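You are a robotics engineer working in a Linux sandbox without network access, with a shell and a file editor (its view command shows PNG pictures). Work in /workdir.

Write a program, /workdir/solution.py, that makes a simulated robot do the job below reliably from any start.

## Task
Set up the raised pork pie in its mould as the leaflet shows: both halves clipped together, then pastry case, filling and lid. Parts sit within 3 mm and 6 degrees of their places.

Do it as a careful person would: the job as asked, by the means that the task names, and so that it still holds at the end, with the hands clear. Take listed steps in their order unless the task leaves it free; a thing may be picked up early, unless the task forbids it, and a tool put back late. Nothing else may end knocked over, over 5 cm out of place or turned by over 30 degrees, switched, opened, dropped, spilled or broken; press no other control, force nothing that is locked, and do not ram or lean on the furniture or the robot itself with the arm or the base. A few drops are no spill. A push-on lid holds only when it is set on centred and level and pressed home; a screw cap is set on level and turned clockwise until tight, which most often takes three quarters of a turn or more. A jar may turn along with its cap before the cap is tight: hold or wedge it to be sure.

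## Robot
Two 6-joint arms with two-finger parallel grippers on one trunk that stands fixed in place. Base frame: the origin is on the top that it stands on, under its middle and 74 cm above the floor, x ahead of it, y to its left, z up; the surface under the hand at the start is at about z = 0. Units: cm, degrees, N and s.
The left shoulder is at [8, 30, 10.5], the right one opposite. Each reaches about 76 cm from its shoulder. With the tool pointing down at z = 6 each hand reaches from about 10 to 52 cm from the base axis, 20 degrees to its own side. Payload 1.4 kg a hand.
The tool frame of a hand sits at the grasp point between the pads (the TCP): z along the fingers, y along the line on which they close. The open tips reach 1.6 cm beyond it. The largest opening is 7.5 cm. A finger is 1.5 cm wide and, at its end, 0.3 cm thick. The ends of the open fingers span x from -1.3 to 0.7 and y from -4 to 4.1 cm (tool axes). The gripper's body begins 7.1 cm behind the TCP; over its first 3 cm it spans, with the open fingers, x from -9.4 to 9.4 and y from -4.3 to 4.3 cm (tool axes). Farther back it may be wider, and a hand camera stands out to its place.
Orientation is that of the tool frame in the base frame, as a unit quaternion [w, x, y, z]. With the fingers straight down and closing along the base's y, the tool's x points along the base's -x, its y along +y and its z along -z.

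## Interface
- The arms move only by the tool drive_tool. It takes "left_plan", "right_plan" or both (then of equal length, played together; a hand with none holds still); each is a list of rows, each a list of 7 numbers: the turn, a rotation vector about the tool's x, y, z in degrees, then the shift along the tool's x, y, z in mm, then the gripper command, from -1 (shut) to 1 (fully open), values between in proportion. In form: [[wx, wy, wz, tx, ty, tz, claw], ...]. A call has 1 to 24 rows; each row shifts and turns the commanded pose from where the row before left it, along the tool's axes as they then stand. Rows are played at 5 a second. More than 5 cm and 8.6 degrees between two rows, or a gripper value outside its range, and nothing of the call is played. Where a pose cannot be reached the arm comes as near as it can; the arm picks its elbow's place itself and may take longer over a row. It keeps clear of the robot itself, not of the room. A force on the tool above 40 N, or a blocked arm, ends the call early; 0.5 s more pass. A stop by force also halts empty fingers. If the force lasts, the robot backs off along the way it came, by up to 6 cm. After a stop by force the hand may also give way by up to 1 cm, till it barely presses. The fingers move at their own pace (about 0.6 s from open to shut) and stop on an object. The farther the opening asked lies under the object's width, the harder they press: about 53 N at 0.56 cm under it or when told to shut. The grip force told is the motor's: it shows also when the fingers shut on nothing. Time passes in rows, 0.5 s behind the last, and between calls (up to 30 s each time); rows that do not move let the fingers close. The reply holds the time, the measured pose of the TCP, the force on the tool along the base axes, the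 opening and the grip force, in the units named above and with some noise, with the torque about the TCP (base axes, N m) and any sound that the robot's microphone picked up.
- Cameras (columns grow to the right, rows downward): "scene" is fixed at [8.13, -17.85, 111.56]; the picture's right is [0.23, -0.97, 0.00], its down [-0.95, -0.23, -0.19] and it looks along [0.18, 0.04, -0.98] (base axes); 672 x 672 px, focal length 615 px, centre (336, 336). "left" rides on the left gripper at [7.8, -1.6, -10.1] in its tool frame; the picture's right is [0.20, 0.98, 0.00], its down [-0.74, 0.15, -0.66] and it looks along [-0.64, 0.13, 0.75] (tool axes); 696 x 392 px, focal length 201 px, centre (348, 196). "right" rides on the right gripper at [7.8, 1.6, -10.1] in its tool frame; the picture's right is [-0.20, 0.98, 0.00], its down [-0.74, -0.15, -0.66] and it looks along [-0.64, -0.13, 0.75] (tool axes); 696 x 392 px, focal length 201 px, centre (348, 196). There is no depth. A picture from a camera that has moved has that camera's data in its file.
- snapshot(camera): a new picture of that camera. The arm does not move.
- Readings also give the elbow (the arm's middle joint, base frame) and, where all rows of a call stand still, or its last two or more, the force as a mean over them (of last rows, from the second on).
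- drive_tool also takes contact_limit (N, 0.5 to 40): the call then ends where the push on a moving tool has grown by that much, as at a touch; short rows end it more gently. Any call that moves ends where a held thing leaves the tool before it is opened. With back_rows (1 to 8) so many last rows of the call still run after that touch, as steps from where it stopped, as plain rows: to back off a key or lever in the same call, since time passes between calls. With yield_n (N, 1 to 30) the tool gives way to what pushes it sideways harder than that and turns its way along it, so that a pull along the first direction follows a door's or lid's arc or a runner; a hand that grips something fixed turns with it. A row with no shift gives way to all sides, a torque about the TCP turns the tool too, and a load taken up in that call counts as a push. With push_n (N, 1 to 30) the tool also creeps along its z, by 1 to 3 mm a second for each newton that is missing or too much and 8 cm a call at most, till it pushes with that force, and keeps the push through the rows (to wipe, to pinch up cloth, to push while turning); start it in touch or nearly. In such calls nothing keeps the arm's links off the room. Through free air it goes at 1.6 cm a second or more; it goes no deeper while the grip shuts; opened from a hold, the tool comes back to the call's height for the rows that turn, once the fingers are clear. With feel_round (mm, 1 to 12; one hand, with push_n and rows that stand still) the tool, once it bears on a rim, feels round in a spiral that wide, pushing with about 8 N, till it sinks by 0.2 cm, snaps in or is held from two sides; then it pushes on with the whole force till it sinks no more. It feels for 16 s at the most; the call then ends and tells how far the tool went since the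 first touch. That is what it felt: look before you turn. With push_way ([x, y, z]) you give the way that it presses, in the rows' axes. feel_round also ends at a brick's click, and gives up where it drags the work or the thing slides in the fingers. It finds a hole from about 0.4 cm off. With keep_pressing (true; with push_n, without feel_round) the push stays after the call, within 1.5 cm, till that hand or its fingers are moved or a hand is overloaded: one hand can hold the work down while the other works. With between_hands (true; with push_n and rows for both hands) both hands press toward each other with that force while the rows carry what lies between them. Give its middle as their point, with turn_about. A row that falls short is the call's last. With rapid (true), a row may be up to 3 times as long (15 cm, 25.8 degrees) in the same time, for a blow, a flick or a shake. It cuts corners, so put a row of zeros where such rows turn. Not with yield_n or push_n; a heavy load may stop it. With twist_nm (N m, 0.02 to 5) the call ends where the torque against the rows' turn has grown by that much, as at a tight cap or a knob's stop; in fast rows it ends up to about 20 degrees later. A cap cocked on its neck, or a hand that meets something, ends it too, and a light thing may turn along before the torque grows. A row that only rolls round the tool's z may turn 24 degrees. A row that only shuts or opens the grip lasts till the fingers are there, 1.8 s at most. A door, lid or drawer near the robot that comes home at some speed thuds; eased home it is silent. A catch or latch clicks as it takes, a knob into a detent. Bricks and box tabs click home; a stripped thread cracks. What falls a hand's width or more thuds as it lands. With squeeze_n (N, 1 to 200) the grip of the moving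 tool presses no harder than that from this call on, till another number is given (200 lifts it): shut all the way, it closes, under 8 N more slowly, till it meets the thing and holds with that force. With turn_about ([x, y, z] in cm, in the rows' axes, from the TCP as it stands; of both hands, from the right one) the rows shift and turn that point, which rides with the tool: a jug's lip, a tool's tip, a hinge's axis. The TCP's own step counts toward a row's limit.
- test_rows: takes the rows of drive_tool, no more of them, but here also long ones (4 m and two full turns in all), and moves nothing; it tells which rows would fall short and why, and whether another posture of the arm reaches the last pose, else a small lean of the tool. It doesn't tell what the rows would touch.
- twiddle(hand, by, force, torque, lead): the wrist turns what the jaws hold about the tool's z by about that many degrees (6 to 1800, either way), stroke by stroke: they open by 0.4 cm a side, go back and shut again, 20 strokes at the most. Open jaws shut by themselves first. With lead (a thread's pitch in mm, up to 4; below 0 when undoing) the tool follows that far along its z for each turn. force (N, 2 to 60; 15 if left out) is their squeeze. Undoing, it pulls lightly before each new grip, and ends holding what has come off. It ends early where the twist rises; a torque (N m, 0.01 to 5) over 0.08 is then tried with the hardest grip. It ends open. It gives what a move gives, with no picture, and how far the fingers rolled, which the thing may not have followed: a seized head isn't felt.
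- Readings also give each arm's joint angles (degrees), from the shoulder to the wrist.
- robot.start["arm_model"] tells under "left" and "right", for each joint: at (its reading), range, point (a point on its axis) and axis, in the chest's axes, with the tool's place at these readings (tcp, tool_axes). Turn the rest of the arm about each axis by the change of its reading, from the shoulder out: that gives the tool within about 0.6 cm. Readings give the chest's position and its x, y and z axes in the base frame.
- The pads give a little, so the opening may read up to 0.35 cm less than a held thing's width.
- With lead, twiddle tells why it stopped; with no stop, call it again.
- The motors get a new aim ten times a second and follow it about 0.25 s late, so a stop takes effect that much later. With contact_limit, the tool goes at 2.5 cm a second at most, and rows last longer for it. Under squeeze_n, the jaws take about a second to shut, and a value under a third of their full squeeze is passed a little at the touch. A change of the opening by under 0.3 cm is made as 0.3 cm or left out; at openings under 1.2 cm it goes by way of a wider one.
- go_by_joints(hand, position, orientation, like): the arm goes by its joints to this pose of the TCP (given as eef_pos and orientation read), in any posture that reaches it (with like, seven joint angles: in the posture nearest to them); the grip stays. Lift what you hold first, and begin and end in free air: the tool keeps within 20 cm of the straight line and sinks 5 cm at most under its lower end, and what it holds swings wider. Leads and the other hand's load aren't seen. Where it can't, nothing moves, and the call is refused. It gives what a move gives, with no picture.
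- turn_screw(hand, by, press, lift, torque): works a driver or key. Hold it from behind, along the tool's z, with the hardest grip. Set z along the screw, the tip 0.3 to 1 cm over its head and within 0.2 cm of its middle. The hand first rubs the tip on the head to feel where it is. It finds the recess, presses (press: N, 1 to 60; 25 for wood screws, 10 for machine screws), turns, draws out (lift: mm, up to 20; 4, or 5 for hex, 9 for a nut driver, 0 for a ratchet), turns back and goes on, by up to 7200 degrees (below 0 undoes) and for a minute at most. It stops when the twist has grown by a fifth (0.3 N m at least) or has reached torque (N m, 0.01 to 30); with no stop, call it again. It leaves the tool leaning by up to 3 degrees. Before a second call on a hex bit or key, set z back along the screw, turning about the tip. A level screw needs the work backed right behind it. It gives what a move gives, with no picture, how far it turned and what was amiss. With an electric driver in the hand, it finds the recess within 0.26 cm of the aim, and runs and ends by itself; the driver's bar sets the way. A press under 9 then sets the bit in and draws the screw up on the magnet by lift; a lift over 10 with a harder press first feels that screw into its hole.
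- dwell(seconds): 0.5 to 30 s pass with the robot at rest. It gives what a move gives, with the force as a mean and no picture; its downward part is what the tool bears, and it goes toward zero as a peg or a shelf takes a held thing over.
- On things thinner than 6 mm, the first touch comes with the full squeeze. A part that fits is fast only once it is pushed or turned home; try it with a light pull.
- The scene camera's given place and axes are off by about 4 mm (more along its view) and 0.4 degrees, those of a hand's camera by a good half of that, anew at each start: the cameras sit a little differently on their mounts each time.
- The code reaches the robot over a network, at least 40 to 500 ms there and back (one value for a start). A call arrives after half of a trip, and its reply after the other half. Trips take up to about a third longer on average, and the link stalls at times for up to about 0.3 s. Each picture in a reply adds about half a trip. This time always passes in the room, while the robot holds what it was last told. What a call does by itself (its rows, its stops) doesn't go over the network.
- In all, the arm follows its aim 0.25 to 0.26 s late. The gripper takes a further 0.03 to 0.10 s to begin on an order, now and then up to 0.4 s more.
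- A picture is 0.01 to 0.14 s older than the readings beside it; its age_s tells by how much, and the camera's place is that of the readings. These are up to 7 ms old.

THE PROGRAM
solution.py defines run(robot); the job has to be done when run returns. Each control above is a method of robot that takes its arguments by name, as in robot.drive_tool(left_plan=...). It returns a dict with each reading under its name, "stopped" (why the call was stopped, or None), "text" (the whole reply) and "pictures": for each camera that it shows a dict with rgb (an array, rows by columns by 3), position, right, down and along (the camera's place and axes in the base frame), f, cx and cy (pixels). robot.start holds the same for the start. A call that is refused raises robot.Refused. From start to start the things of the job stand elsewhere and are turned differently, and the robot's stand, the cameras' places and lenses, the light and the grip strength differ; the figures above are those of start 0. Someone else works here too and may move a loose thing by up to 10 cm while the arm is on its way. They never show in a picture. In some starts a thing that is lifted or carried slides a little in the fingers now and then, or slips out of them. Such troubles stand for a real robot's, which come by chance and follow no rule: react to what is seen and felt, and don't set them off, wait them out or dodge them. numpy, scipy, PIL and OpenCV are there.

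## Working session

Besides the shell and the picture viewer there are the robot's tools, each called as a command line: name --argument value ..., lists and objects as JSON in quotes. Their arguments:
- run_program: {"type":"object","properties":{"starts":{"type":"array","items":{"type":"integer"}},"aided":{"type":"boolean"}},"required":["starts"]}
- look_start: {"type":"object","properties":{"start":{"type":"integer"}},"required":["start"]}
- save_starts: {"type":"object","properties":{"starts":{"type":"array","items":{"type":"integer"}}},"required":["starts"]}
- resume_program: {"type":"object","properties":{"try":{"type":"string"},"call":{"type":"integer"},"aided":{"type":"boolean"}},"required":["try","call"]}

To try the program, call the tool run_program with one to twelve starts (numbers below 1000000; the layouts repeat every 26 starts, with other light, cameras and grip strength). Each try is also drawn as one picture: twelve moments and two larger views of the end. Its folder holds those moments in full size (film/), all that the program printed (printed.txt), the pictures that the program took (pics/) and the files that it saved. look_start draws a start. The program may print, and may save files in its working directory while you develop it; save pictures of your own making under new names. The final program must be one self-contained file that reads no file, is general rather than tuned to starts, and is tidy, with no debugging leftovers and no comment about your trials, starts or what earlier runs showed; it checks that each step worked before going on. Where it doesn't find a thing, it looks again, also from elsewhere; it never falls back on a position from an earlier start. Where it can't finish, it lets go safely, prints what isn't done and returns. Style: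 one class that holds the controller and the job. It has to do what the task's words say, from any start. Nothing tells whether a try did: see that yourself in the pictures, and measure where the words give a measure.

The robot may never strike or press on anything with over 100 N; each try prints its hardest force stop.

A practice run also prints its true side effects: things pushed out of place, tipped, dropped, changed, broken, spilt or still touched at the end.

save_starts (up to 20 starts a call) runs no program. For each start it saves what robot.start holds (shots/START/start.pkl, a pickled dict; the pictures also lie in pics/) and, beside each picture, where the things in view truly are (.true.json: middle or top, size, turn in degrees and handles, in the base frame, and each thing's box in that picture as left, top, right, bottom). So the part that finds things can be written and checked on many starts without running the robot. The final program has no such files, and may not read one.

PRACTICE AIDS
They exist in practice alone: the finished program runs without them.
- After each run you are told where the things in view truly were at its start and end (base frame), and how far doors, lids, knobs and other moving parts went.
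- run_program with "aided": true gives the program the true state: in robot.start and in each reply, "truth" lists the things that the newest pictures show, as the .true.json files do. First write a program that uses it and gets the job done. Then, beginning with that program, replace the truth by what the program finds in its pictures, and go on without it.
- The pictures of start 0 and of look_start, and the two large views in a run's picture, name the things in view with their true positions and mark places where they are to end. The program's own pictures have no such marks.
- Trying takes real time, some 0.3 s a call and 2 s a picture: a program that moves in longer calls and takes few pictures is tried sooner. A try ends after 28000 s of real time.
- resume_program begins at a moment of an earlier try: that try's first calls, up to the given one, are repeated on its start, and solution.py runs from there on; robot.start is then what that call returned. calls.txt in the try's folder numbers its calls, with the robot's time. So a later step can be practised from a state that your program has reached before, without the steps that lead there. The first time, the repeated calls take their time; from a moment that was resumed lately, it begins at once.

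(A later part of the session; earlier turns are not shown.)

```bash
cd /workdir && cat src/g_job.py
```

```text
    # ------------------------------------------------------------ handling

    def pick(self, part):
        """Takes a part and lifts it, and gives the take; or finds it in its place after all."""
        take = self.choose_take(part)
        for _ in range(4):
            hand, hover = self.lookout(part, take)
            self.park(self.other(hand))
            hand.opening = 7.5
            self.travel(hand, hover)
            self.inspect(hand, part)
            if self.is_seated(part):
                return None
            take = self.choose_take(part)
            if not take:
                self.give_up_on(part, 'cannot be reached')
            gap, angle = apart(hover, self.lookout(part, take)[1])
            if take.hand is hand and gap < 3.5 and angle < 35:
                break
        else:
            raise Setback(f'the {part.kind.name} keeps moving')
        hand.opening = take.grip.opening
        self.tried_grips.append(take.grip)
        for height in (3, 0):
            goal = within_reach(hand.arm, self.backed_off(part.pose @ take.on_part, height), 0)
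            self.glide(hand, goal, pace=1.2)
            before = part.pose
            self.look(hand, self.on_its_own(part))
            if part.support < SURE or apart(before, part.pose)[0] > 1:
                raise Setback(f'the {part.kind.name} is not where it was')
        self.settle(hand, part.pose @ take.on_part, (0.2, 0.2))
        self.look(hand, self.on_its_own(part))
        self.close_on(hand, part, take.grip)
        self.glide(hand, within_reach(hand.arm, self.backed_off(hand.pose, 3), 0), pace=0.8)
        self.look(hand)
        return take

    def close_on(self, hand, part, grip):
        """Shuts the fingers, which centre the part between them, and checks their width."""
        sort = part.kind
        off = inv(hand.pose) @ part.pose @ grip.pose
        self.set_fingers(hand, 0, rows=8, squeeze_n=sort.squeeze)
        if not 0.75 * grip.width < hand.width < grip.width + 0.45:
            raise Setback(f'the fingers missed the {sort.name}')
        hand.part, hand.grip, hand.mesh, hand.support = part, grip, sort.mesh, 0
        hand.sunk = hand.bumped = False
        hand.hold = hand.grasp = (frame(off[:3, 3] * (1, 0, 1), rotvec(off) * (0, 1, 0))
                                  @ inv(grip.pose))

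    def let_go(self, hand, extra=1.2):
        """Opens the fingers a little round the part; higher up, if a rim is in their way."""
        part = hand.part
        part.pose = part.left_at = hand.pose @ hand.hold
        part.fell = None
        hand.part, opening = None, min(max(hand.width, hand.grip.width) + extra, 7.5)
        self.set_fingers(hand, opening, rows=3)
        for _ in range(3):
            if hand.width < opening - 0.35:
                self.set_fingers(hand, hand.width - 0.4, rows=3)
                self.dip(hand, -0.6)
                self.set_fingers(hand, opening, rows=3)

    def line_up(self, hand, goal, tolerance, away=UP, moves=6):
        """Steers the tool to the pose that `goal` gives, looking after each move."""
        for _ in range(moves):
            if norm(self.misses(hand, hand.pose, goal(), tolerance)).max() < 1:
                return
            if norm(self.misses(hand, hand.pose, goal(), (0.5, 0.5))).max() > 1:
                self.glide(hand, goal(), pace=0.8)
            else:
                self.settle(hand, goal(), tolerance, away)
            self.watch_mould(hand)
        if norm(self.misses(hand, hand.pose, goal(), tolerance)).max() > 4:
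            raise Setback(f'the {hand.part.kind.name} cannot be lined up')

    def height_over(self, hand, goal):
        """How far the held part's foot is above where it would be with the tool at the goal."""
        return (self.key_points(hand, hand.pose) - self.key_points(hand, goal))[:4, 2].mean()

    def put_aside(self, hand):
        """Stands the held part on the board, to be taken in another way, or else puts it back."""
        part = hand.part
        release = self.good_stopover(part, hand, hand.grip, hand.hold)
        if release is None:
            release = part.pose
        self.travel(hand, within_reach(hand.arm, shift(z=2.5) @ release @ inv(hand.hold)))
        self.look(hand)
        self.glide(hand, within_reach(hand.arm, shift(z=0.7) @ release @ inv(hand.hold), 0), pace=0.6)
        self.look(hand)
        points = apply(hand.pose @ hand.hold, part.kind.points)
        by_its_ends = abs(hand.pose[2, 1]) > 0.6
        gap = 0.15 if by_its_ends else 0.3 if part.kind is FILLING else -0.05
        self.dip(hand, (points[:, 2] - self.ground(points)).min() - gap)
        if by_its_ends:
            self.let_go(hand, 0.7)
            self.glide(hand, within_reach(hand.arm, self.drawn_back(hand.pose), 0), pace=0.4)
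        else:
            self.let_go(hand)
        part.pose = self.at_rest(part.kind, levelled(part.pose, 0) if tilt(part.pose) < 45 else part.pose)
        self.glide(hand, within_reach(hand.arm, shift(z=3.5) @ hand.pose), pace=1)

    def slide_in(self, hand, tool):
        """Feels for the plate beside a half's place, then swings the half in by the wrist."""
        outward = (tool() @ hand.hold)[:3, 1]
        self.line_up(hand, lambda: self.short_of(hand, tool(z=0.6), -0.7 * outward, WRIST),
                     (0.25, 0.15), outward + UP)
        self.dip(hand, self.height_over(hand, tool()) + 0.25)
        floor = self.height_over(hand, tool())
        self.dip(hand, -0.2)
        for press in (0.05, 0.15, 0.25):
            goal = tool(y=-press - 0.1 * len(self.placed(HALF)), z=floor + 0.2)
            self.nudge(hand, self.best_turn(hand, goal, (0.1, 0.5), [WRIST]), outward, free=False)
            self.watch_mould(hand)
            flanges = apply(inv(tool() @ hand.hold) @ hand.pose @ hand.hold, [(6, 0, 0), (-6, 0, 0)])
            if flanges[:, 1].max() < 0.13 and abs(flanges[:, 0].mean()) < 0.2:
                break
        self.dip(hand, max(0.15, self.height_over(hand, tool(z=floor)) + 0.1), run_up=0)

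    def lower_in(self, hand, tool):
        """Finds the mouth of the held part's place with a short dip, then takes it down."""
        sort = hand.part.kind
        out, probe = 0.25 * (sort is CLIP), sort.mouth - 0.6
        for x, y in ((0, 0), (0, 0), (0.12, 0), (-0.12, 0), (0, 0.1), (0, -0.1)):
            self.line_up(hand, lambda: self.short_of(hand, tool(out + x, y, sort.mouth), -0.6 * UP,
                                                     SHOULDER), (sort.leeway, 0.2))
            self.dip(hand, self.height_over(hand, tool(z=probe)))
            hand.bumped = True
            self.watch_mould(hand)
            if self.height_over(hand, tool(z=probe)) < 0.3:
                break
            self.dip(hand, -0.7)
            self.watch_mould(hand)
        else:
            raise Setback(f'the {sort.name} does not go in')
        hand.sunk = True
        for height in np.linspace(probe, sort.drop, 1 + round((probe - sort.drop) / 1.8))[1:]:
            self.glide(hand, tool(out, 0, height), pace=0.4, free=False)
            self.watch_mould(hand)
            if self.height_over(hand, tool(z=height)) > 0.5:
                raise Setback(f'the {sort.name} sticks on its way down')

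    def push_home(self, hand):
        """Slides a clip that is on its flanges inward to its place, and sets it down."""
        def place():
            return self.place_near(CLIP, hand.pose @ hand.hold)

        for press in (0.05, 0.15, 0.25):
            self.glide(hand, place() @ shift(-press, 0, 0.2) @ inv(hand.hold), pace=0.4, free=False)
            self.watch_mould(hand)
            if (inv(place()) @ hand.pose @ hand.hold)[0, 3] < 0.12:
                break
        self.dip(hand, max(0.1, self.height_over(hand, place() @ inv(hand.hold)) + 0.05), run_up=0)

    def seat(self, hand, planned):
        """Puts the held part in its place."""
        part, sort = hand.part, hand.part.kind

        def seat():
            return min(self.seats(part), key=lambda seat: apart(seat, planned)[1])

        def tool(x=0.0, y=0.0, z=0.0):
            return seat() @ shift(x, y, z) @ inv(hand.hold)

        def above():
            return within_reach(hand.arm, tool(y=1.1, z=6.4) if sort is HALF else tool(z=sort.mouth + 1.5))

        self.travel(hand, above())
        self.watch_mould(hand, anew=True)
        if self.base.support < SURE:
            self.inspect(hand, self.base)
            self.travel(hand, above())
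            self.watch_mould(hand, anew=True)
        self.line_up(hand, above, (0.4, 0.5) if sort is HALF else (1, 1))
        if sort is HALF:
            self.slide_in(hand, tool)
        else:
            self.lower_in(hand, tool)
        if sort is CLIP:
            self.push_home(hand)
        elif sort in (CASE, FILLING):
            self.line_up(hand, lambda: self.place_near(sort, planned) @ shift(z=sort.drop)
                         @ inv(hand.hold), (0.12, 0.2), moves=3)
        self.let_go(hand)
        if sort is LID:  # its soft chimney may have sat nearer to one finger; both now centre it
            for opening in (hand.grip.width + 0.05, hand.opening):
                self.set_fingers(hand, opening, rows=5)
        part.pose = levelled(part.pose, seat()[2, 3])
        self.glide(hand, within_reach(hand.arm, self.backed_off(hand.pose, 4), 0), pace=1)
        view = self.inspect(hand, part)
        if sort is HALF:
            for other in self.placed(HALF):
                self.check_unmoved(view, other)
        if not self.is_seated(part):
            raise Setback('the {} is {:.1f} cm and {:.0f} degrees off its place'.format(
                sort.name, *self.misfit(part)))

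    def check_unmoved(self, view, part):
        """Counts a placed part as loose again if it has been pushed away."""
        self.focus(view, [part])
        found = self.seated_fit(view, part)
        if found.support > 0.35:
            part.pose = found.pose
            part.placed = np.less(self.misfit(part), (0.4, 6)).all()

    def is_seated(self, part):
        """Counts a part as placed if it is near enough to its place."""
        patience = 1 + 0.2 * max(0, part.tries - 2)
        if np.less(self.misfit(part), patience * np.array(part.kind.tolerance)).all():
            part.placed, self.tried_grips = True, []
        return part.placed

    # ------------------------------------------------------------ the steps

    def get_bearings(self):
        """Finds the board roughly, to move the arms clear of it, and then again in full view."""
        view = self.scene_view(anew=True)
        for hand in self.hands:
            self.choose_berth(hand, view)
            self.park(hand)
        self.scene_view(anew=True)

    def survey(self):
        for hand in self.hands:
            self.park(hand)
        self.take_stock(self.scene_view())

    def hunt(self, part):
        """Looks for a missing part with the arms elsewhere: from above, and from the hands."""
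        for hand, bearing in itertools.product(self.hands, (50, 0, -50)):
            self.park(self.other(hand))
            self.travel(hand, within_reach(hand.arm, shift(z=4) @ self.beside_foot(hand, bearing)))
            self.take_stock(self.scene_view())
            if part.pose is None:
                found = self.search(self.look(hand), part, hand.pose[:3, 3], 25)
                part.pose = found.pose if found and found.rating >= 0.4 else None
            if part.pose is not None:
                return
        self.mirages.clear()
        raise Setback(f'the {part.kind.name} is not in sight')

    def to_do(self):
        return [part for part in self.parts if not part.placed]

    def step(self):
        """Takes the next part to its place, or to where it can be taken there from."""
        for hand in self.hands:
            if hand.part:
                self.put_aside(hand)
        self.survey()
        if not self.to_do():
            return
        part = self.to_do()[0]
        for each in (self.base, part):
            if each.pose is None:
                self.hunt(each)
        take = self.pick(part)
        if take and take.seat is not None:
            self.seat(take.hand, take.seat)

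    def back_off(self):
        """Lifts the hands clear after a setback."""
        for hand in self.hands:
            if not hand.part and hand.opening == 0:
                self.set_fingers(hand, hand.width + 1.2)
            if hand.pose[2, 3] < 14:
                way = UP if abs(hand.pose[2, 1]) > 0.6 else self.way_out(hand.pose)
                lifted = frame((6 if hand.part else 4) * way) @ hand.pose
                self.glide(hand, within_reach(hand.arm, lifted, 0), pace=0.8)
            hand.sunk = False

    def clear_away(self):
        """Leaves the hands empty and out of the way."""
        for hand in self.hands:
            if hand.part:
                self.put_aside(hand)
        self.survey()

    def attempt(self, action):
        """Does something; after a setback, backs off and gives False."""
        try:
            action()
            return True
        except Setback as setback:
            print(f'Setback: {setback}.')
            if action != self.back_off:
                self.attempt(self.back_off)
            return False

    def run(self):
        any(self.attempt(self.get_bearings) for _ in range(3))
        while self.board is not None and self.to_do() and self.to_do()[0].tries < 10:
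            self.to_do()[0].tries += 1
            self.attempt(self.step)
        if self.board is not None:
            any(self.attempt(self.clear_away) for _ in range(3))
        left = ', '.join(part.kind.name for part in self.to_do())
        print(f'Not in place: {left}.' if left else 'The pie is set up.')


def run(robot):
    PieMaker(robot).run()
```

```bash
cd /workdir && cat src/f_plan.py src/e_move.py
```

```text
    # ------------------------------------------------------------ planning

    def placed(self, sort):
        return [part for part in self.parts if part.kind is sort and part.placed]

    def middle_of(self, poses):
        """The mean place and heading of things that lie in line with the base, at its foot."""
        poses = [inv(self.base.pose) @ pose for pose in poses]
        turn = np.mean([(heading(pose) + 90) % 180 - 90 for pose in poses])
        return self.base.pose @ frame(np.mean(poses, axis=0)[:3, 3] * (1, 1, 0), (0, 0, turn))

    def seats(self, part):
        """The poses at which a part goes in, given how the parts before it stand."""
        sort = part.kind
        guides = self.placed(HALF) if sort in (CLIP, CASE) else [self.base] + (
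            self.placed(HALF) * 2 if sort is HALF else self.placed(CASE))
        middle = self.middle_of([guide.pose for guide in guides])
        seats = [middle @ spin(z=turn) @ PLACES[sort.name] for turn in (0, 180)]
        return [seat for seat in seats
                if all(apart(seat, other.pose)[1] > 90 for other in self.placed(sort))]

    def place_near(self, sort, pose):
        """The leaflet's place for a thing that is near it."""
        return min((self.base.pose @ spin(z=turn) @ PLACES[sort.name] for turn in (0, 180)),
                   key=lambda place: apart(place, pose)[1])

    def misfit(self, part):
        """How far a part's middle is from its place, and how far it is turned."""
        middle = frame(part.kind.mesh.middle)
        return apart(self.place_near(part.kind, part.pose) @ middle, part.pose @ middle)

    @staticmethod
    def strain(hand, poses, margin):
        """A cost for working near the joints' limits; infinite within the margin of one."""
        least = math.inf
        for pose in poses:
            least = min(least, slack(hand.arm, pose))
            if least < margin:
                return math.inf
        return 25 / (least + 1)

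    def seat_strain(self, hand, sort, hold, seat, margin=5):
        heights = (sort.mouth + 0.8, sort.drop)
        return self.strain(hand, (shift(z=up) @ seat @ inv(hold) for up in heights), margin)

    @staticmethod
    def way_out(tool):
        """The steepest way up along the faces of the fingers."""
        return unit(UP - tool[2, 1] * tool[:3, 1])

    def backed_off(self, tool, distance):
        return frame(distance * self.way_out(tool)) @ tool

    @staticmethod
    def drawn_back(tool):
        """A tool that lies on its side, drawn level off what it has held."""
        return frame(-4 * unit(tool[:3, 2] * (1, 1, 0))) @ tool

    def takes(self, pose, grips, margin=5, rolls=(0, -7, 7, -14, 14)):
        """The reachable ways to take hold of a part at this pose, the best first."""
        takes = []
        for hand, grip in itertools.product(self.hands, grips):
            for roll in rolls:
                on_part = grip.pose @ frame((0, 0, 1), (roll, 0, 0)) @ shift(z=-1)
                tool = pose @ on_part
                cost = self.strain(hand, (tool, self.backed_off(tool, 2.5)), margin)
                if cost < math.inf:
                    cost += grip.cost + (roll / 3) ** 2 + sum(grip is one for one in self.tried_grips)
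                    takes.append(Record(hand=hand, grip=grip, on_part=on_part, cost=cost))
                    break
        return sorted(takes, key=lambda take: take.cost)

    def has_room(self, hand, tool, opening, obstacles, gap=0.3):
        return all(self.clearance(hand, self.backed_off(tool, up), opening, obstacles) > gap
                   for up in (0, 2.5))

    def ways_to_seat(self, part, pose, margin=5, **choice):
        """The takes from which the part can go straight to a seat, the best first."""
        sort, seats, ways = part.kind, self.seats(part), []
        for take in self.takes(pose, sort.grips, margin, **choice):
            for seat in seats:
                hold = inv(take.grip.pose)
                cost = take.cost + self.seat_strain(take.hand, sort, hold, seat, margin)
                if cost < math.inf:
                    ways.append(Record(**{**vars(take), 'cost': cost, 'seat': seat}))
        return sorted(ways, key=lambda way: way.cost)

    def free_spots(self, part, obstacles):
        """Places on the board where the part can stand for a while, the roomiest first."""
        spots = apply(self.board, [(x, y, BOARD_TOP) for x in range(-24, 25, 3)
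                                   for y in range(-12, 13, 3)])
        upright = obstacles[(obstacles[:, 2] > BOARD_TOP + 0.2) & (obstacles[:, 2] < 12), :2]
        room = np.array([norm(upright - spot[:2]).min() for spot in spots])
        return [spots[i] for i in np.argsort(-room) if room[i] > part.kind.mesh.size[1] / 2 + 1.5]

    def stopovers(self, part, hand, grip, hold):
        """Poses to stand a held part at, each with the pose to let it go at."""
        sort, obstacles = part.kind, self.obstacles(hand, [part])
        upright = obstacles[obstacles[:, 2] > BOARD_TOP + 0.2]
        low, high = sort.mesh.corners.min(0, keepdims=True), sort.mesh.corners.max(0, keepdims=True)
        by_its_ends = abs(hold[1, 2]) > 0.8
        lean = -math.copysign(sort.topple, hold[2, 1]) if by_its_ends else 0
        extra, gap = (0.7, 0.1) if by_its_ends else (2, 0.4 if grip.rest is None else 0.1)
        stance = (np.eye(4) if grip.rest is None else grip.rest) @ frame(-sort.mesh.middle)
        stance[2, 3] -= apply(stance, sort.mesh.corners)[:, 2].min()
        for spot, yaw in itertools.product(self.free_spots(part, obstacles), range(0, 360, 20)):
            rest = frame(spot, (0, 0, yaw)) @ stance
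            release = rest @ spin(x=lean)
            release[2, 3] += spot[2] + 0.2 * by_its_ends - apply(release, sort.mesh.corners)[:, 2].min()
            tool = release @ inv(hold)
            leaving = shift(z=2) @ (self.drawn_back(tool) if by_its_ends else tool)
            if (self.strain(hand, (tool, shift(z=2) @ tool), 7) < math.inf
                    and slack(hand.arm, leaving) > 2
                    and self.on_level_ground(sort, rest, 0.8 if sort is HALF else 1.8)
                    and box_gap(low, high, apply(inv(rest), upright)) > 1.5
                    and self.has_room(hand, tool, grip.width + extra, obstacles, gap)):
                yield rest, release

    def on_level_ground(self, sort, pose, margin):
        spokes = sort.mesh.corners - sort.mesh.middle
        points = sort.mesh.corners + margin * unit(spokes * (1, 1, 0))
        return np.ptp(self.ground(apply(pose, points))) == 0

    def is_roomy(self, take, pose, obstacles, gap=0.3):
        return self.has_room(take.hand, pose @ take.on_part, take.grip.opening,
                             obstacles[take.hand.side], gap)

    def straight_way(self, part, pose, obstacles, **choice):
        """The best take from which a part at this pose can go straight to a seat, or None."""
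        sort = part.kind
        for way in self.ways_to_seat(part, pose, **choice):
            tool = shift(z=sort.drop) @ way.seat @ way.grip.pose
            if self.is_roomy(way, pose, obstacles) and self.clearance(
                    way.hand, tool, way.grip.width + 0.8, obstacles[way.hand.side]) > 0.05:
                return way
        return None

    def good_stopover(self, part, hand, grip, hold):
        """A pose to let the held part go at, from which it can be taken to its seat; or None."""
        obstacles = {each.side: self.obstacles(each, [part]) for each in self.hands}
        for rest, release in self.stopovers(part, hand, grip, hold):
            if (self.straight_way(part, rest, obstacles, margin=8, rolls=(0,)) if grip.rest is None
                    else any(self.is_roomy(take, rest, obstacles, 0.2)
                             for take in self.takes(rest, part.kind.lying_grips, 12, (0,)))):
                return release
        return None

    def tell_ends_apart(self, part):
        """Takes a lying part to have fallen away from where it stood, or else off the board."""
        centre = apply(part.pose, part.kind.centre)
        if part.fell is None and part.left_at is not None:
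            part.fell = unit(centre - apply(part.left_at, part.kind.mesh.middle * (1, 1, 0)))
        elif part.fell is None:
            place = apply(inv(self.board), centre)[:2]
            axis = np.argmax(np.abs(place) - (28, 14))
            part.fell = self.board[:3, axis] * np.sign(place[axis])
        poses = [part.pose @ twin @ flip for twin in part.kind.twins for flip in part.kind.flips]
        part.pose = max(poses, key=lambda pose: pose[:3, 2] @ part.fell + 2 * pose[2, 1])
        part.fell = part.pose[:3, 2]

    def stands_plainly(self, part):
        """Whether it is sure how a part stands. The filling's outline tells little of its tilt."""
        return part.kind is not FILLING or (is_flat(part.pose)
                                            and self.on_level_ground(FILLING, part.pose, 0.8))

    def choose_take(self, part):
        """How to take a part: for its seat if that can be, else for a stopover; or None."""
        sort = part.kind
        obstacles = {hand.side: self.obstacles(hand, [part]) for hand in self.hands}
        if tilt(part.pose) > 55:
            self.tell_ends_apart(part)
            grips = sort.lying_grips + sort.turning_grips
        else:
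            way = self.stands_plainly(part) and self.straight_way(part, part.pose, obstacles)
            if way:
                return way
            grips = sort.grips + sort.spare_grips
        for margin, gap in ((5, 0.2), (2, 0.05)):
            for take in self.takes(part.pose, grips, margin):
                if self.is_roomy(take, part.pose, obstacles, gap) and self.good_stopover(
                        part, take.hand, take.grip, inv(take.grip.pose)) is not None:
                    take.seat = None
                    return take
        return None

    def lookout(self, part, take):
        """The hand to look at a part with, and its pose: over the take, if there is one."""
        if take:
            hand, pose = take.hand, self.backed_off(part.pose @ take.on_part, 6)
        else:
            centre = apply(part.pose, part.kind.centre)
            hand = min(self.hands, key=lambda hand: norm(centre - hand.arm.foot))
            x, y, _ = centre - hand.arm.foot
            pose = (frame(hand.arm.foot, (0, 0, math.degrees(math.atan2(y, x))))
                    @ shift(x=np.clip(math.hypot(x, y), 20, 52), z=2) @ POINTING_DOWN)
        return hand, within_reach(hand.arm, pose)

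    # ------------------------------------------------------------ moving

    def play(self, hand, aims, **options):
        """Drives a hand through joint aims, a row for each."""
        aims, claw = np.clip(aims, JOINT_LOW + 1, JOINT_HIGH - 1), hand.opening / 3.75 - 1
        poses = [tool_at(hand.arm, aim) for aim in [hand.aim, *aims]]
        steps = [inv(before) @ after for before, after in zip(poses, poses[1:])]
        rows = [[*rotvec(step).tolist(), *(10 * step[:3, 3]).tolist(), claw] for step in steps]
        for first in range(0, len(rows), 24):
            try:
                reply = self.robot.drive_tool(**{hand.side + '_plan': rows[first:first + 24]},
                                              **options)
            except self.robot.Refused as refusal:
                raise Setback(f'a move was refused: {refusal}') from None
            hand.aim = aims[min(first + 24, len(aims)) - 1]
            for each in self.hands:
                self.take_readings(each, reply)
            stop = reply['stopped'] or ''
            if stop:
                hand.aim = hand.read - hand.sag
            if hand.part and ('left the tool' in stop or hand.width < 0.5 * hand.grip.width):
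                lost, hand.part = hand.part, None
                lost.pose = None
                raise Setback(f'the {lost.kind.name} has slipped out')
            if stop:
                raise Setback(f'a move was stopped: {stop}')

    def arrive(self, hand, aims, target, way, free):
        """Plays aims that bring joints to a target; in free air, notes how far off they stop."""
        steps, last = [], hand.aim
        for aim in aims + [aims[-1], aims[-1], aims[-1] - 0.5 * way * FRICTION]:
            distance, angle = apart(tool_at(hand.arm, last), tool_at(hand.arm, aim))
            steps += list(np.linspace(last, aim, 2 + int(max(distance / 4.4, angle / 7.6)))[1:])
            last = aim
        self.play(hand, steps)
        if free:
            sag = hand.sag + 0.7 * (np.abs(way) > 0.95) * (hand.read - target)
            hand.sag = np.clip(sag, hand.usual_sag - 0.7, hand.usual_sag + 0.7)

    def glide(self, hand, *goals, pace=2.5, free=True):
        """Moves the tool through poses at about `pace` cm a row, leading each joint's friction."""
        aims, start = [], hand.pose
        for goal in goals:
            turn = joints_for(hand.arm, goal) - joints_for(hand.arm, start)
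            distance, angle = apart(start, goal)
            shares = eased(max(distance, max(angle, *np.abs(turn)) / 1.9), pace,
                           1.15 if pace < 1.5 else 1.6)
            way = np.tanh(turn / 0.4)
            for pose in poses_between(hand.arm, start, goal, shares):
                target = joints_for(hand.arm, pose) - hand.offset
                aims.append(target - hand.sag + way * FRICTION)
            start = goal
        self.arrive(hand, aims, target, way, free)

    @staticmethod
    def key_points(hand, pose):
        """Where it matters with the tool at this pose: the held part's foot, or the fingertips."""
        if not hand.part:
            return apply(pose, [(1.5, 0, 1), (-2.5, 0, 1), (0, 2, 1), (0, -2, 1), (0, 0, -5)])
        long, wide, _ = hand.part.kind.mesh.size / 2
        points = [(long, 0, 0), (-long, 0, 0), (0, wide, 0), (0, -wide, 0), (0, 0, 6)]
        return apply(pose @ hand.hold, hand.part.kind.mesh.middle * (1, 1, 0) + points)

    def misses(self, hand, pose, goal, tolerance):
        """Errors of the key points, in tolerances; these are given as (level, height)."""
        errors = self.key_points(hand, goal) - self.key_points(hand, pose)
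        return errors * np.outer((1, 1, 1, 1, 0.3), 1 / np.array(tolerance)[[0, 0, 1]])

    def joint_effects(self, hand, pose, tolerance=(1, 1)):
        """What a degree of each joint does to the key points, in tolerances."""
        joints = joints_for(hand.arm, pose)
        return 10 * np.stack([self.misses(hand, pose, tool_at(hand.arm, joints + 0.1 * one), tolerance)
                              for one in np.eye(6)], axis=-1)

    def best_turn(self, hand, goal, tolerance, choices):
        """The turn of the first choice of joints that comes close to the goal, else of the last."""
        misses = self.misses(hand, hand.pose, goal, tolerance).ravel()
        effects = self.joint_effects(hand, hand.pose, tolerance).reshape(-1, 6)
        for joints in map(list, choices):
            turn = np.zeros(6)
            turn[joints] = np.linalg.lstsq(effects[:, joints], misses, rcond=None)[0]
            if norm((misses - effects @ turn).reshape(-1, 3)).max() < 0.6:
                break
        return turn

    def nudge(self, hand, turn, away=UP, free=True, run_up=RUN_UP):
        """Turns some joints a little. Each comes in from the side that lies `away` from harm."""
        clearing = away @ self.joint_effects(hand, hand.pose)[:4].mean(0)
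        way = np.where(clearing > 0.03, -1, 1) * (np.abs(turn) > 0.08)
        back = np.minimum(turn * way, 0) - RUN_UP - FRICTION
        start = np.where((way != 0) & (turn * way < run_up), hand.read + way * back - hand.sag,
                         hand.aim)
        end = np.where(way != 0, hand.read + turn + way * FRICTION - hand.sag, hand.aim)
        aims = [*np.linspace(hand.aim, start, 3)[1:],
                *np.linspace(start, end, 3 + int(np.abs(end - start).max() / 0.6))]
        self.arrive(hand, aims, hand.read + turn, way, free)

    def settle(self, hand, goal, tolerance, away=UP):
        """Brings the tool to a near pose by the readings, with as few joints as will do."""
        choices = sorted((joints for size in range(1, 7)
                          for joints in itertools.combinations(range(6), size)),
                         key=lambda joints: sum((3, 2, 2.5, 1, 1, 0.5)[i] for i in joints))
        for _ in range(3):
            if norm(self.misses(hand, hand.pose, goal, tolerance)).max() < 1:
                return
            self.nudge(hand, self.best_turn(hand, goal, tolerance, choices), away)

    def short_of(self, hand, goal, step, joints):
        """The pose from which these joints alone shift the key points by `step` to the goal."""
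        turn = np.zeros(6)
        effects = self.joint_effects(hand, goal)[:4].mean(0)
        turn[joints] = np.linalg.lstsq(effects[:, joints], step, rcond=0.1)[0]
        return tool_at(hand.arm, joints_for(hand.arm, goal) - turn)

    def dip(self, hand, depth, run_up=RUN_UP):
        """Lowers the tool by the shoulder alone, which keeps it from straying sideways."""
        turn = self.best_turn(hand, shift(z=-depth) @ hand.pose, (1, 0.02), [SHOULDER])
        self.nudge(hand, turn, free=False, run_up=run_up)

    def set_fingers(self, hand, opening, rows=2, **options):
        hand.opening = min(opening, 7.5)
        self.play(hand, [hand.aim] * rows, **options)

    # ------------------------------------------------------------ keeping clear

    def obstacles(self, hand, leave_out=()):
        """Points on everything that this hand has to keep clear of."""
        clouds = [apply(part.pose, part.kind.points) for part in self.standing(leave_out)]
        clouds += [apply(self.board, BOARD_POINTS), POLE_POINTS]
        other = self.other(hand)
        *links, tool = links_at(other.arm, other.read + other.offset)
        clouds += [apply(link, LINK_POINTS) for link in links[:2]] + [other.arm.foot + FOOT_POINTS]
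        clouds.append(apply(tool @ shift(x=-1, z=-26), LINK_POINTS * (1.8, 1, 1)))
        return np.vstack(clouds)

    def clearance(self, hand, tool, opening, obstacles):
        """The least gap between the hand and the obstacles, the top and the leaflet behind."""
        low, high = hand_boxes(opening)
        corners = apply(tool, np.vstack([np.where(pick, low, high)
                                         for pick in itertools.product((0, 1), repeat=3)]))
        along, behind, height = apply(inv(self.board), corners).T
        to_leaflet = (17.2 + 0.36 * height - behind)[np.abs(along) < 28].min(initial=3)
        elbow = links_at(hand.arm, joints_for(hand.arm, tool))[1][:3, 3]
        return min(box_gap(low, high, apply(inv(tool), obstacles)), to_leaflet,
                   (height - self.ground(corners)).min(), norm(elbow[:2]) - 9,
                   -1 if meets_itself(hand.arm, tool) else 3)

    def load_clearance(self, mesh, pose, obstacles):
        """The least gap between a carried part and the obstacles or the top."""
        corners = apply(pose, mesh.corners)
        low, high = mesh.corners.min(0, keepdims=True), mesh.corners.max(0, keepdims=True)
        return min(box_gap(low, high, apply(inv(pose), obstacles)),
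                   (corners[:, 2] - self.ground(corners)).min())

    def travel(self, hand, goal):
        """Goes to a pose over the lowest way that is clear."""
        obstacles, arm = self.obstacles(hand), hand.arm

        def raised(pose, height, radius=None):
            pose = shift(z=max(0, height - pose[2, 3])) @ pose
            away = unit((pose[:3, 3] - arm.foot)[:2])
            if radius:
                pose[:2, 3] = arm.foot[:2] + radius * away
            for _ in range(8):
                if meets_itself(arm, pose):
                    pose[:2, 3] += away
            return within_reach(arm, pose)

        def room_along(way):
            least = math.inf
            for start, end in zip(way, way[1:]):
                shares = np.linspace(0, 1, 3 + int(np.dot(apart(start, end), (0.5, 0.12))))
                for pose in poses_between(arm, start, end, shares):
                    least = min(least, 1.3 + 0.2 * slack(arm, pose),
                                self.clearance(hand, pose, max(hand.width, hand.opening), obstacles))
                    if hand.part:
                        least = min(least, self.load_clearance(hand.mesh, pose @ hand.hold, obstacles))
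                    if least < 0.3:
                        return least
            return least

        lowest, best, most = min(hand.pose[2, 3], goal[2, 3]) if hand.part else 12.5, None, 0.3
        for height, radius in itertools.product(np.arange(min(lowest, 25), 26, 1.5), (None, 27)):
            way = [raised(hand.pose, height), raised(goal, height)]
            if radius:
                way[1:1] = raised(hand.pose, height, radius), raised(goal, height, radius)
            room = room_along(way)
            if room > most:
                best, most = [hand.pose, *way, goal], room
            if room > 1.2:
                break
        if best is None:
            raise Setback('there is no clear way')
        stops = [end for start, end in zip(best, best[1:]) if sum(apart(start, end)) > 0.1]
        if stops:
            self.sweep(hand, stops)

    def sweep(self, hand, stops):
        """Makes a long move, over which the tool tends to stay as far from its reading as it was."""
        def error():
            return (hand.pose - tool_at(hand.arm, hand.read))[:3, 3]

        before = error()
        self.glide(hand, *stops, pace=2 if hand.part else 3.5)
        self.locate(hand, frame((before - error()) * (0.5, 0.5, 0.8)) @ hand.pose)
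        hand.usual_sag = hand.sag

    @staticmethod
    def beside_foot(hand, bearing):
        """A pose high over the top, swung outward from straight ahead by the bearing."""
        turn = (0, 0, bearing * np.sign(hand.arm.foot[1]))
        return frame(hand.arm.foot, turn) @ shift(x=27, z=6) @ POINTING_DOWN

    def choose_berth(self, hand, view):
        """Finds where a parked arm hides least of the top from the scene camera."""
        spots = apply(self.board, [(x, y, 2) for x in range(-36, 37, 3) for y in range(-21, 22, 3)])

        def merit(bearing):
            covers = self.arm_covers(hand, joints_for(hand.arm, self.beside_foot(hand, bearing)))
            return in_sight(view, spots, covers).sum() - 0.01 * bearing

        hand.berth = self.beside_foot(hand, max((100, 115, 130), key=merit))

    def park(self, hand):
        if apart(hand.pose, hand.berth)[0] > 5:
            self.travel(hand, hand.berth)
```

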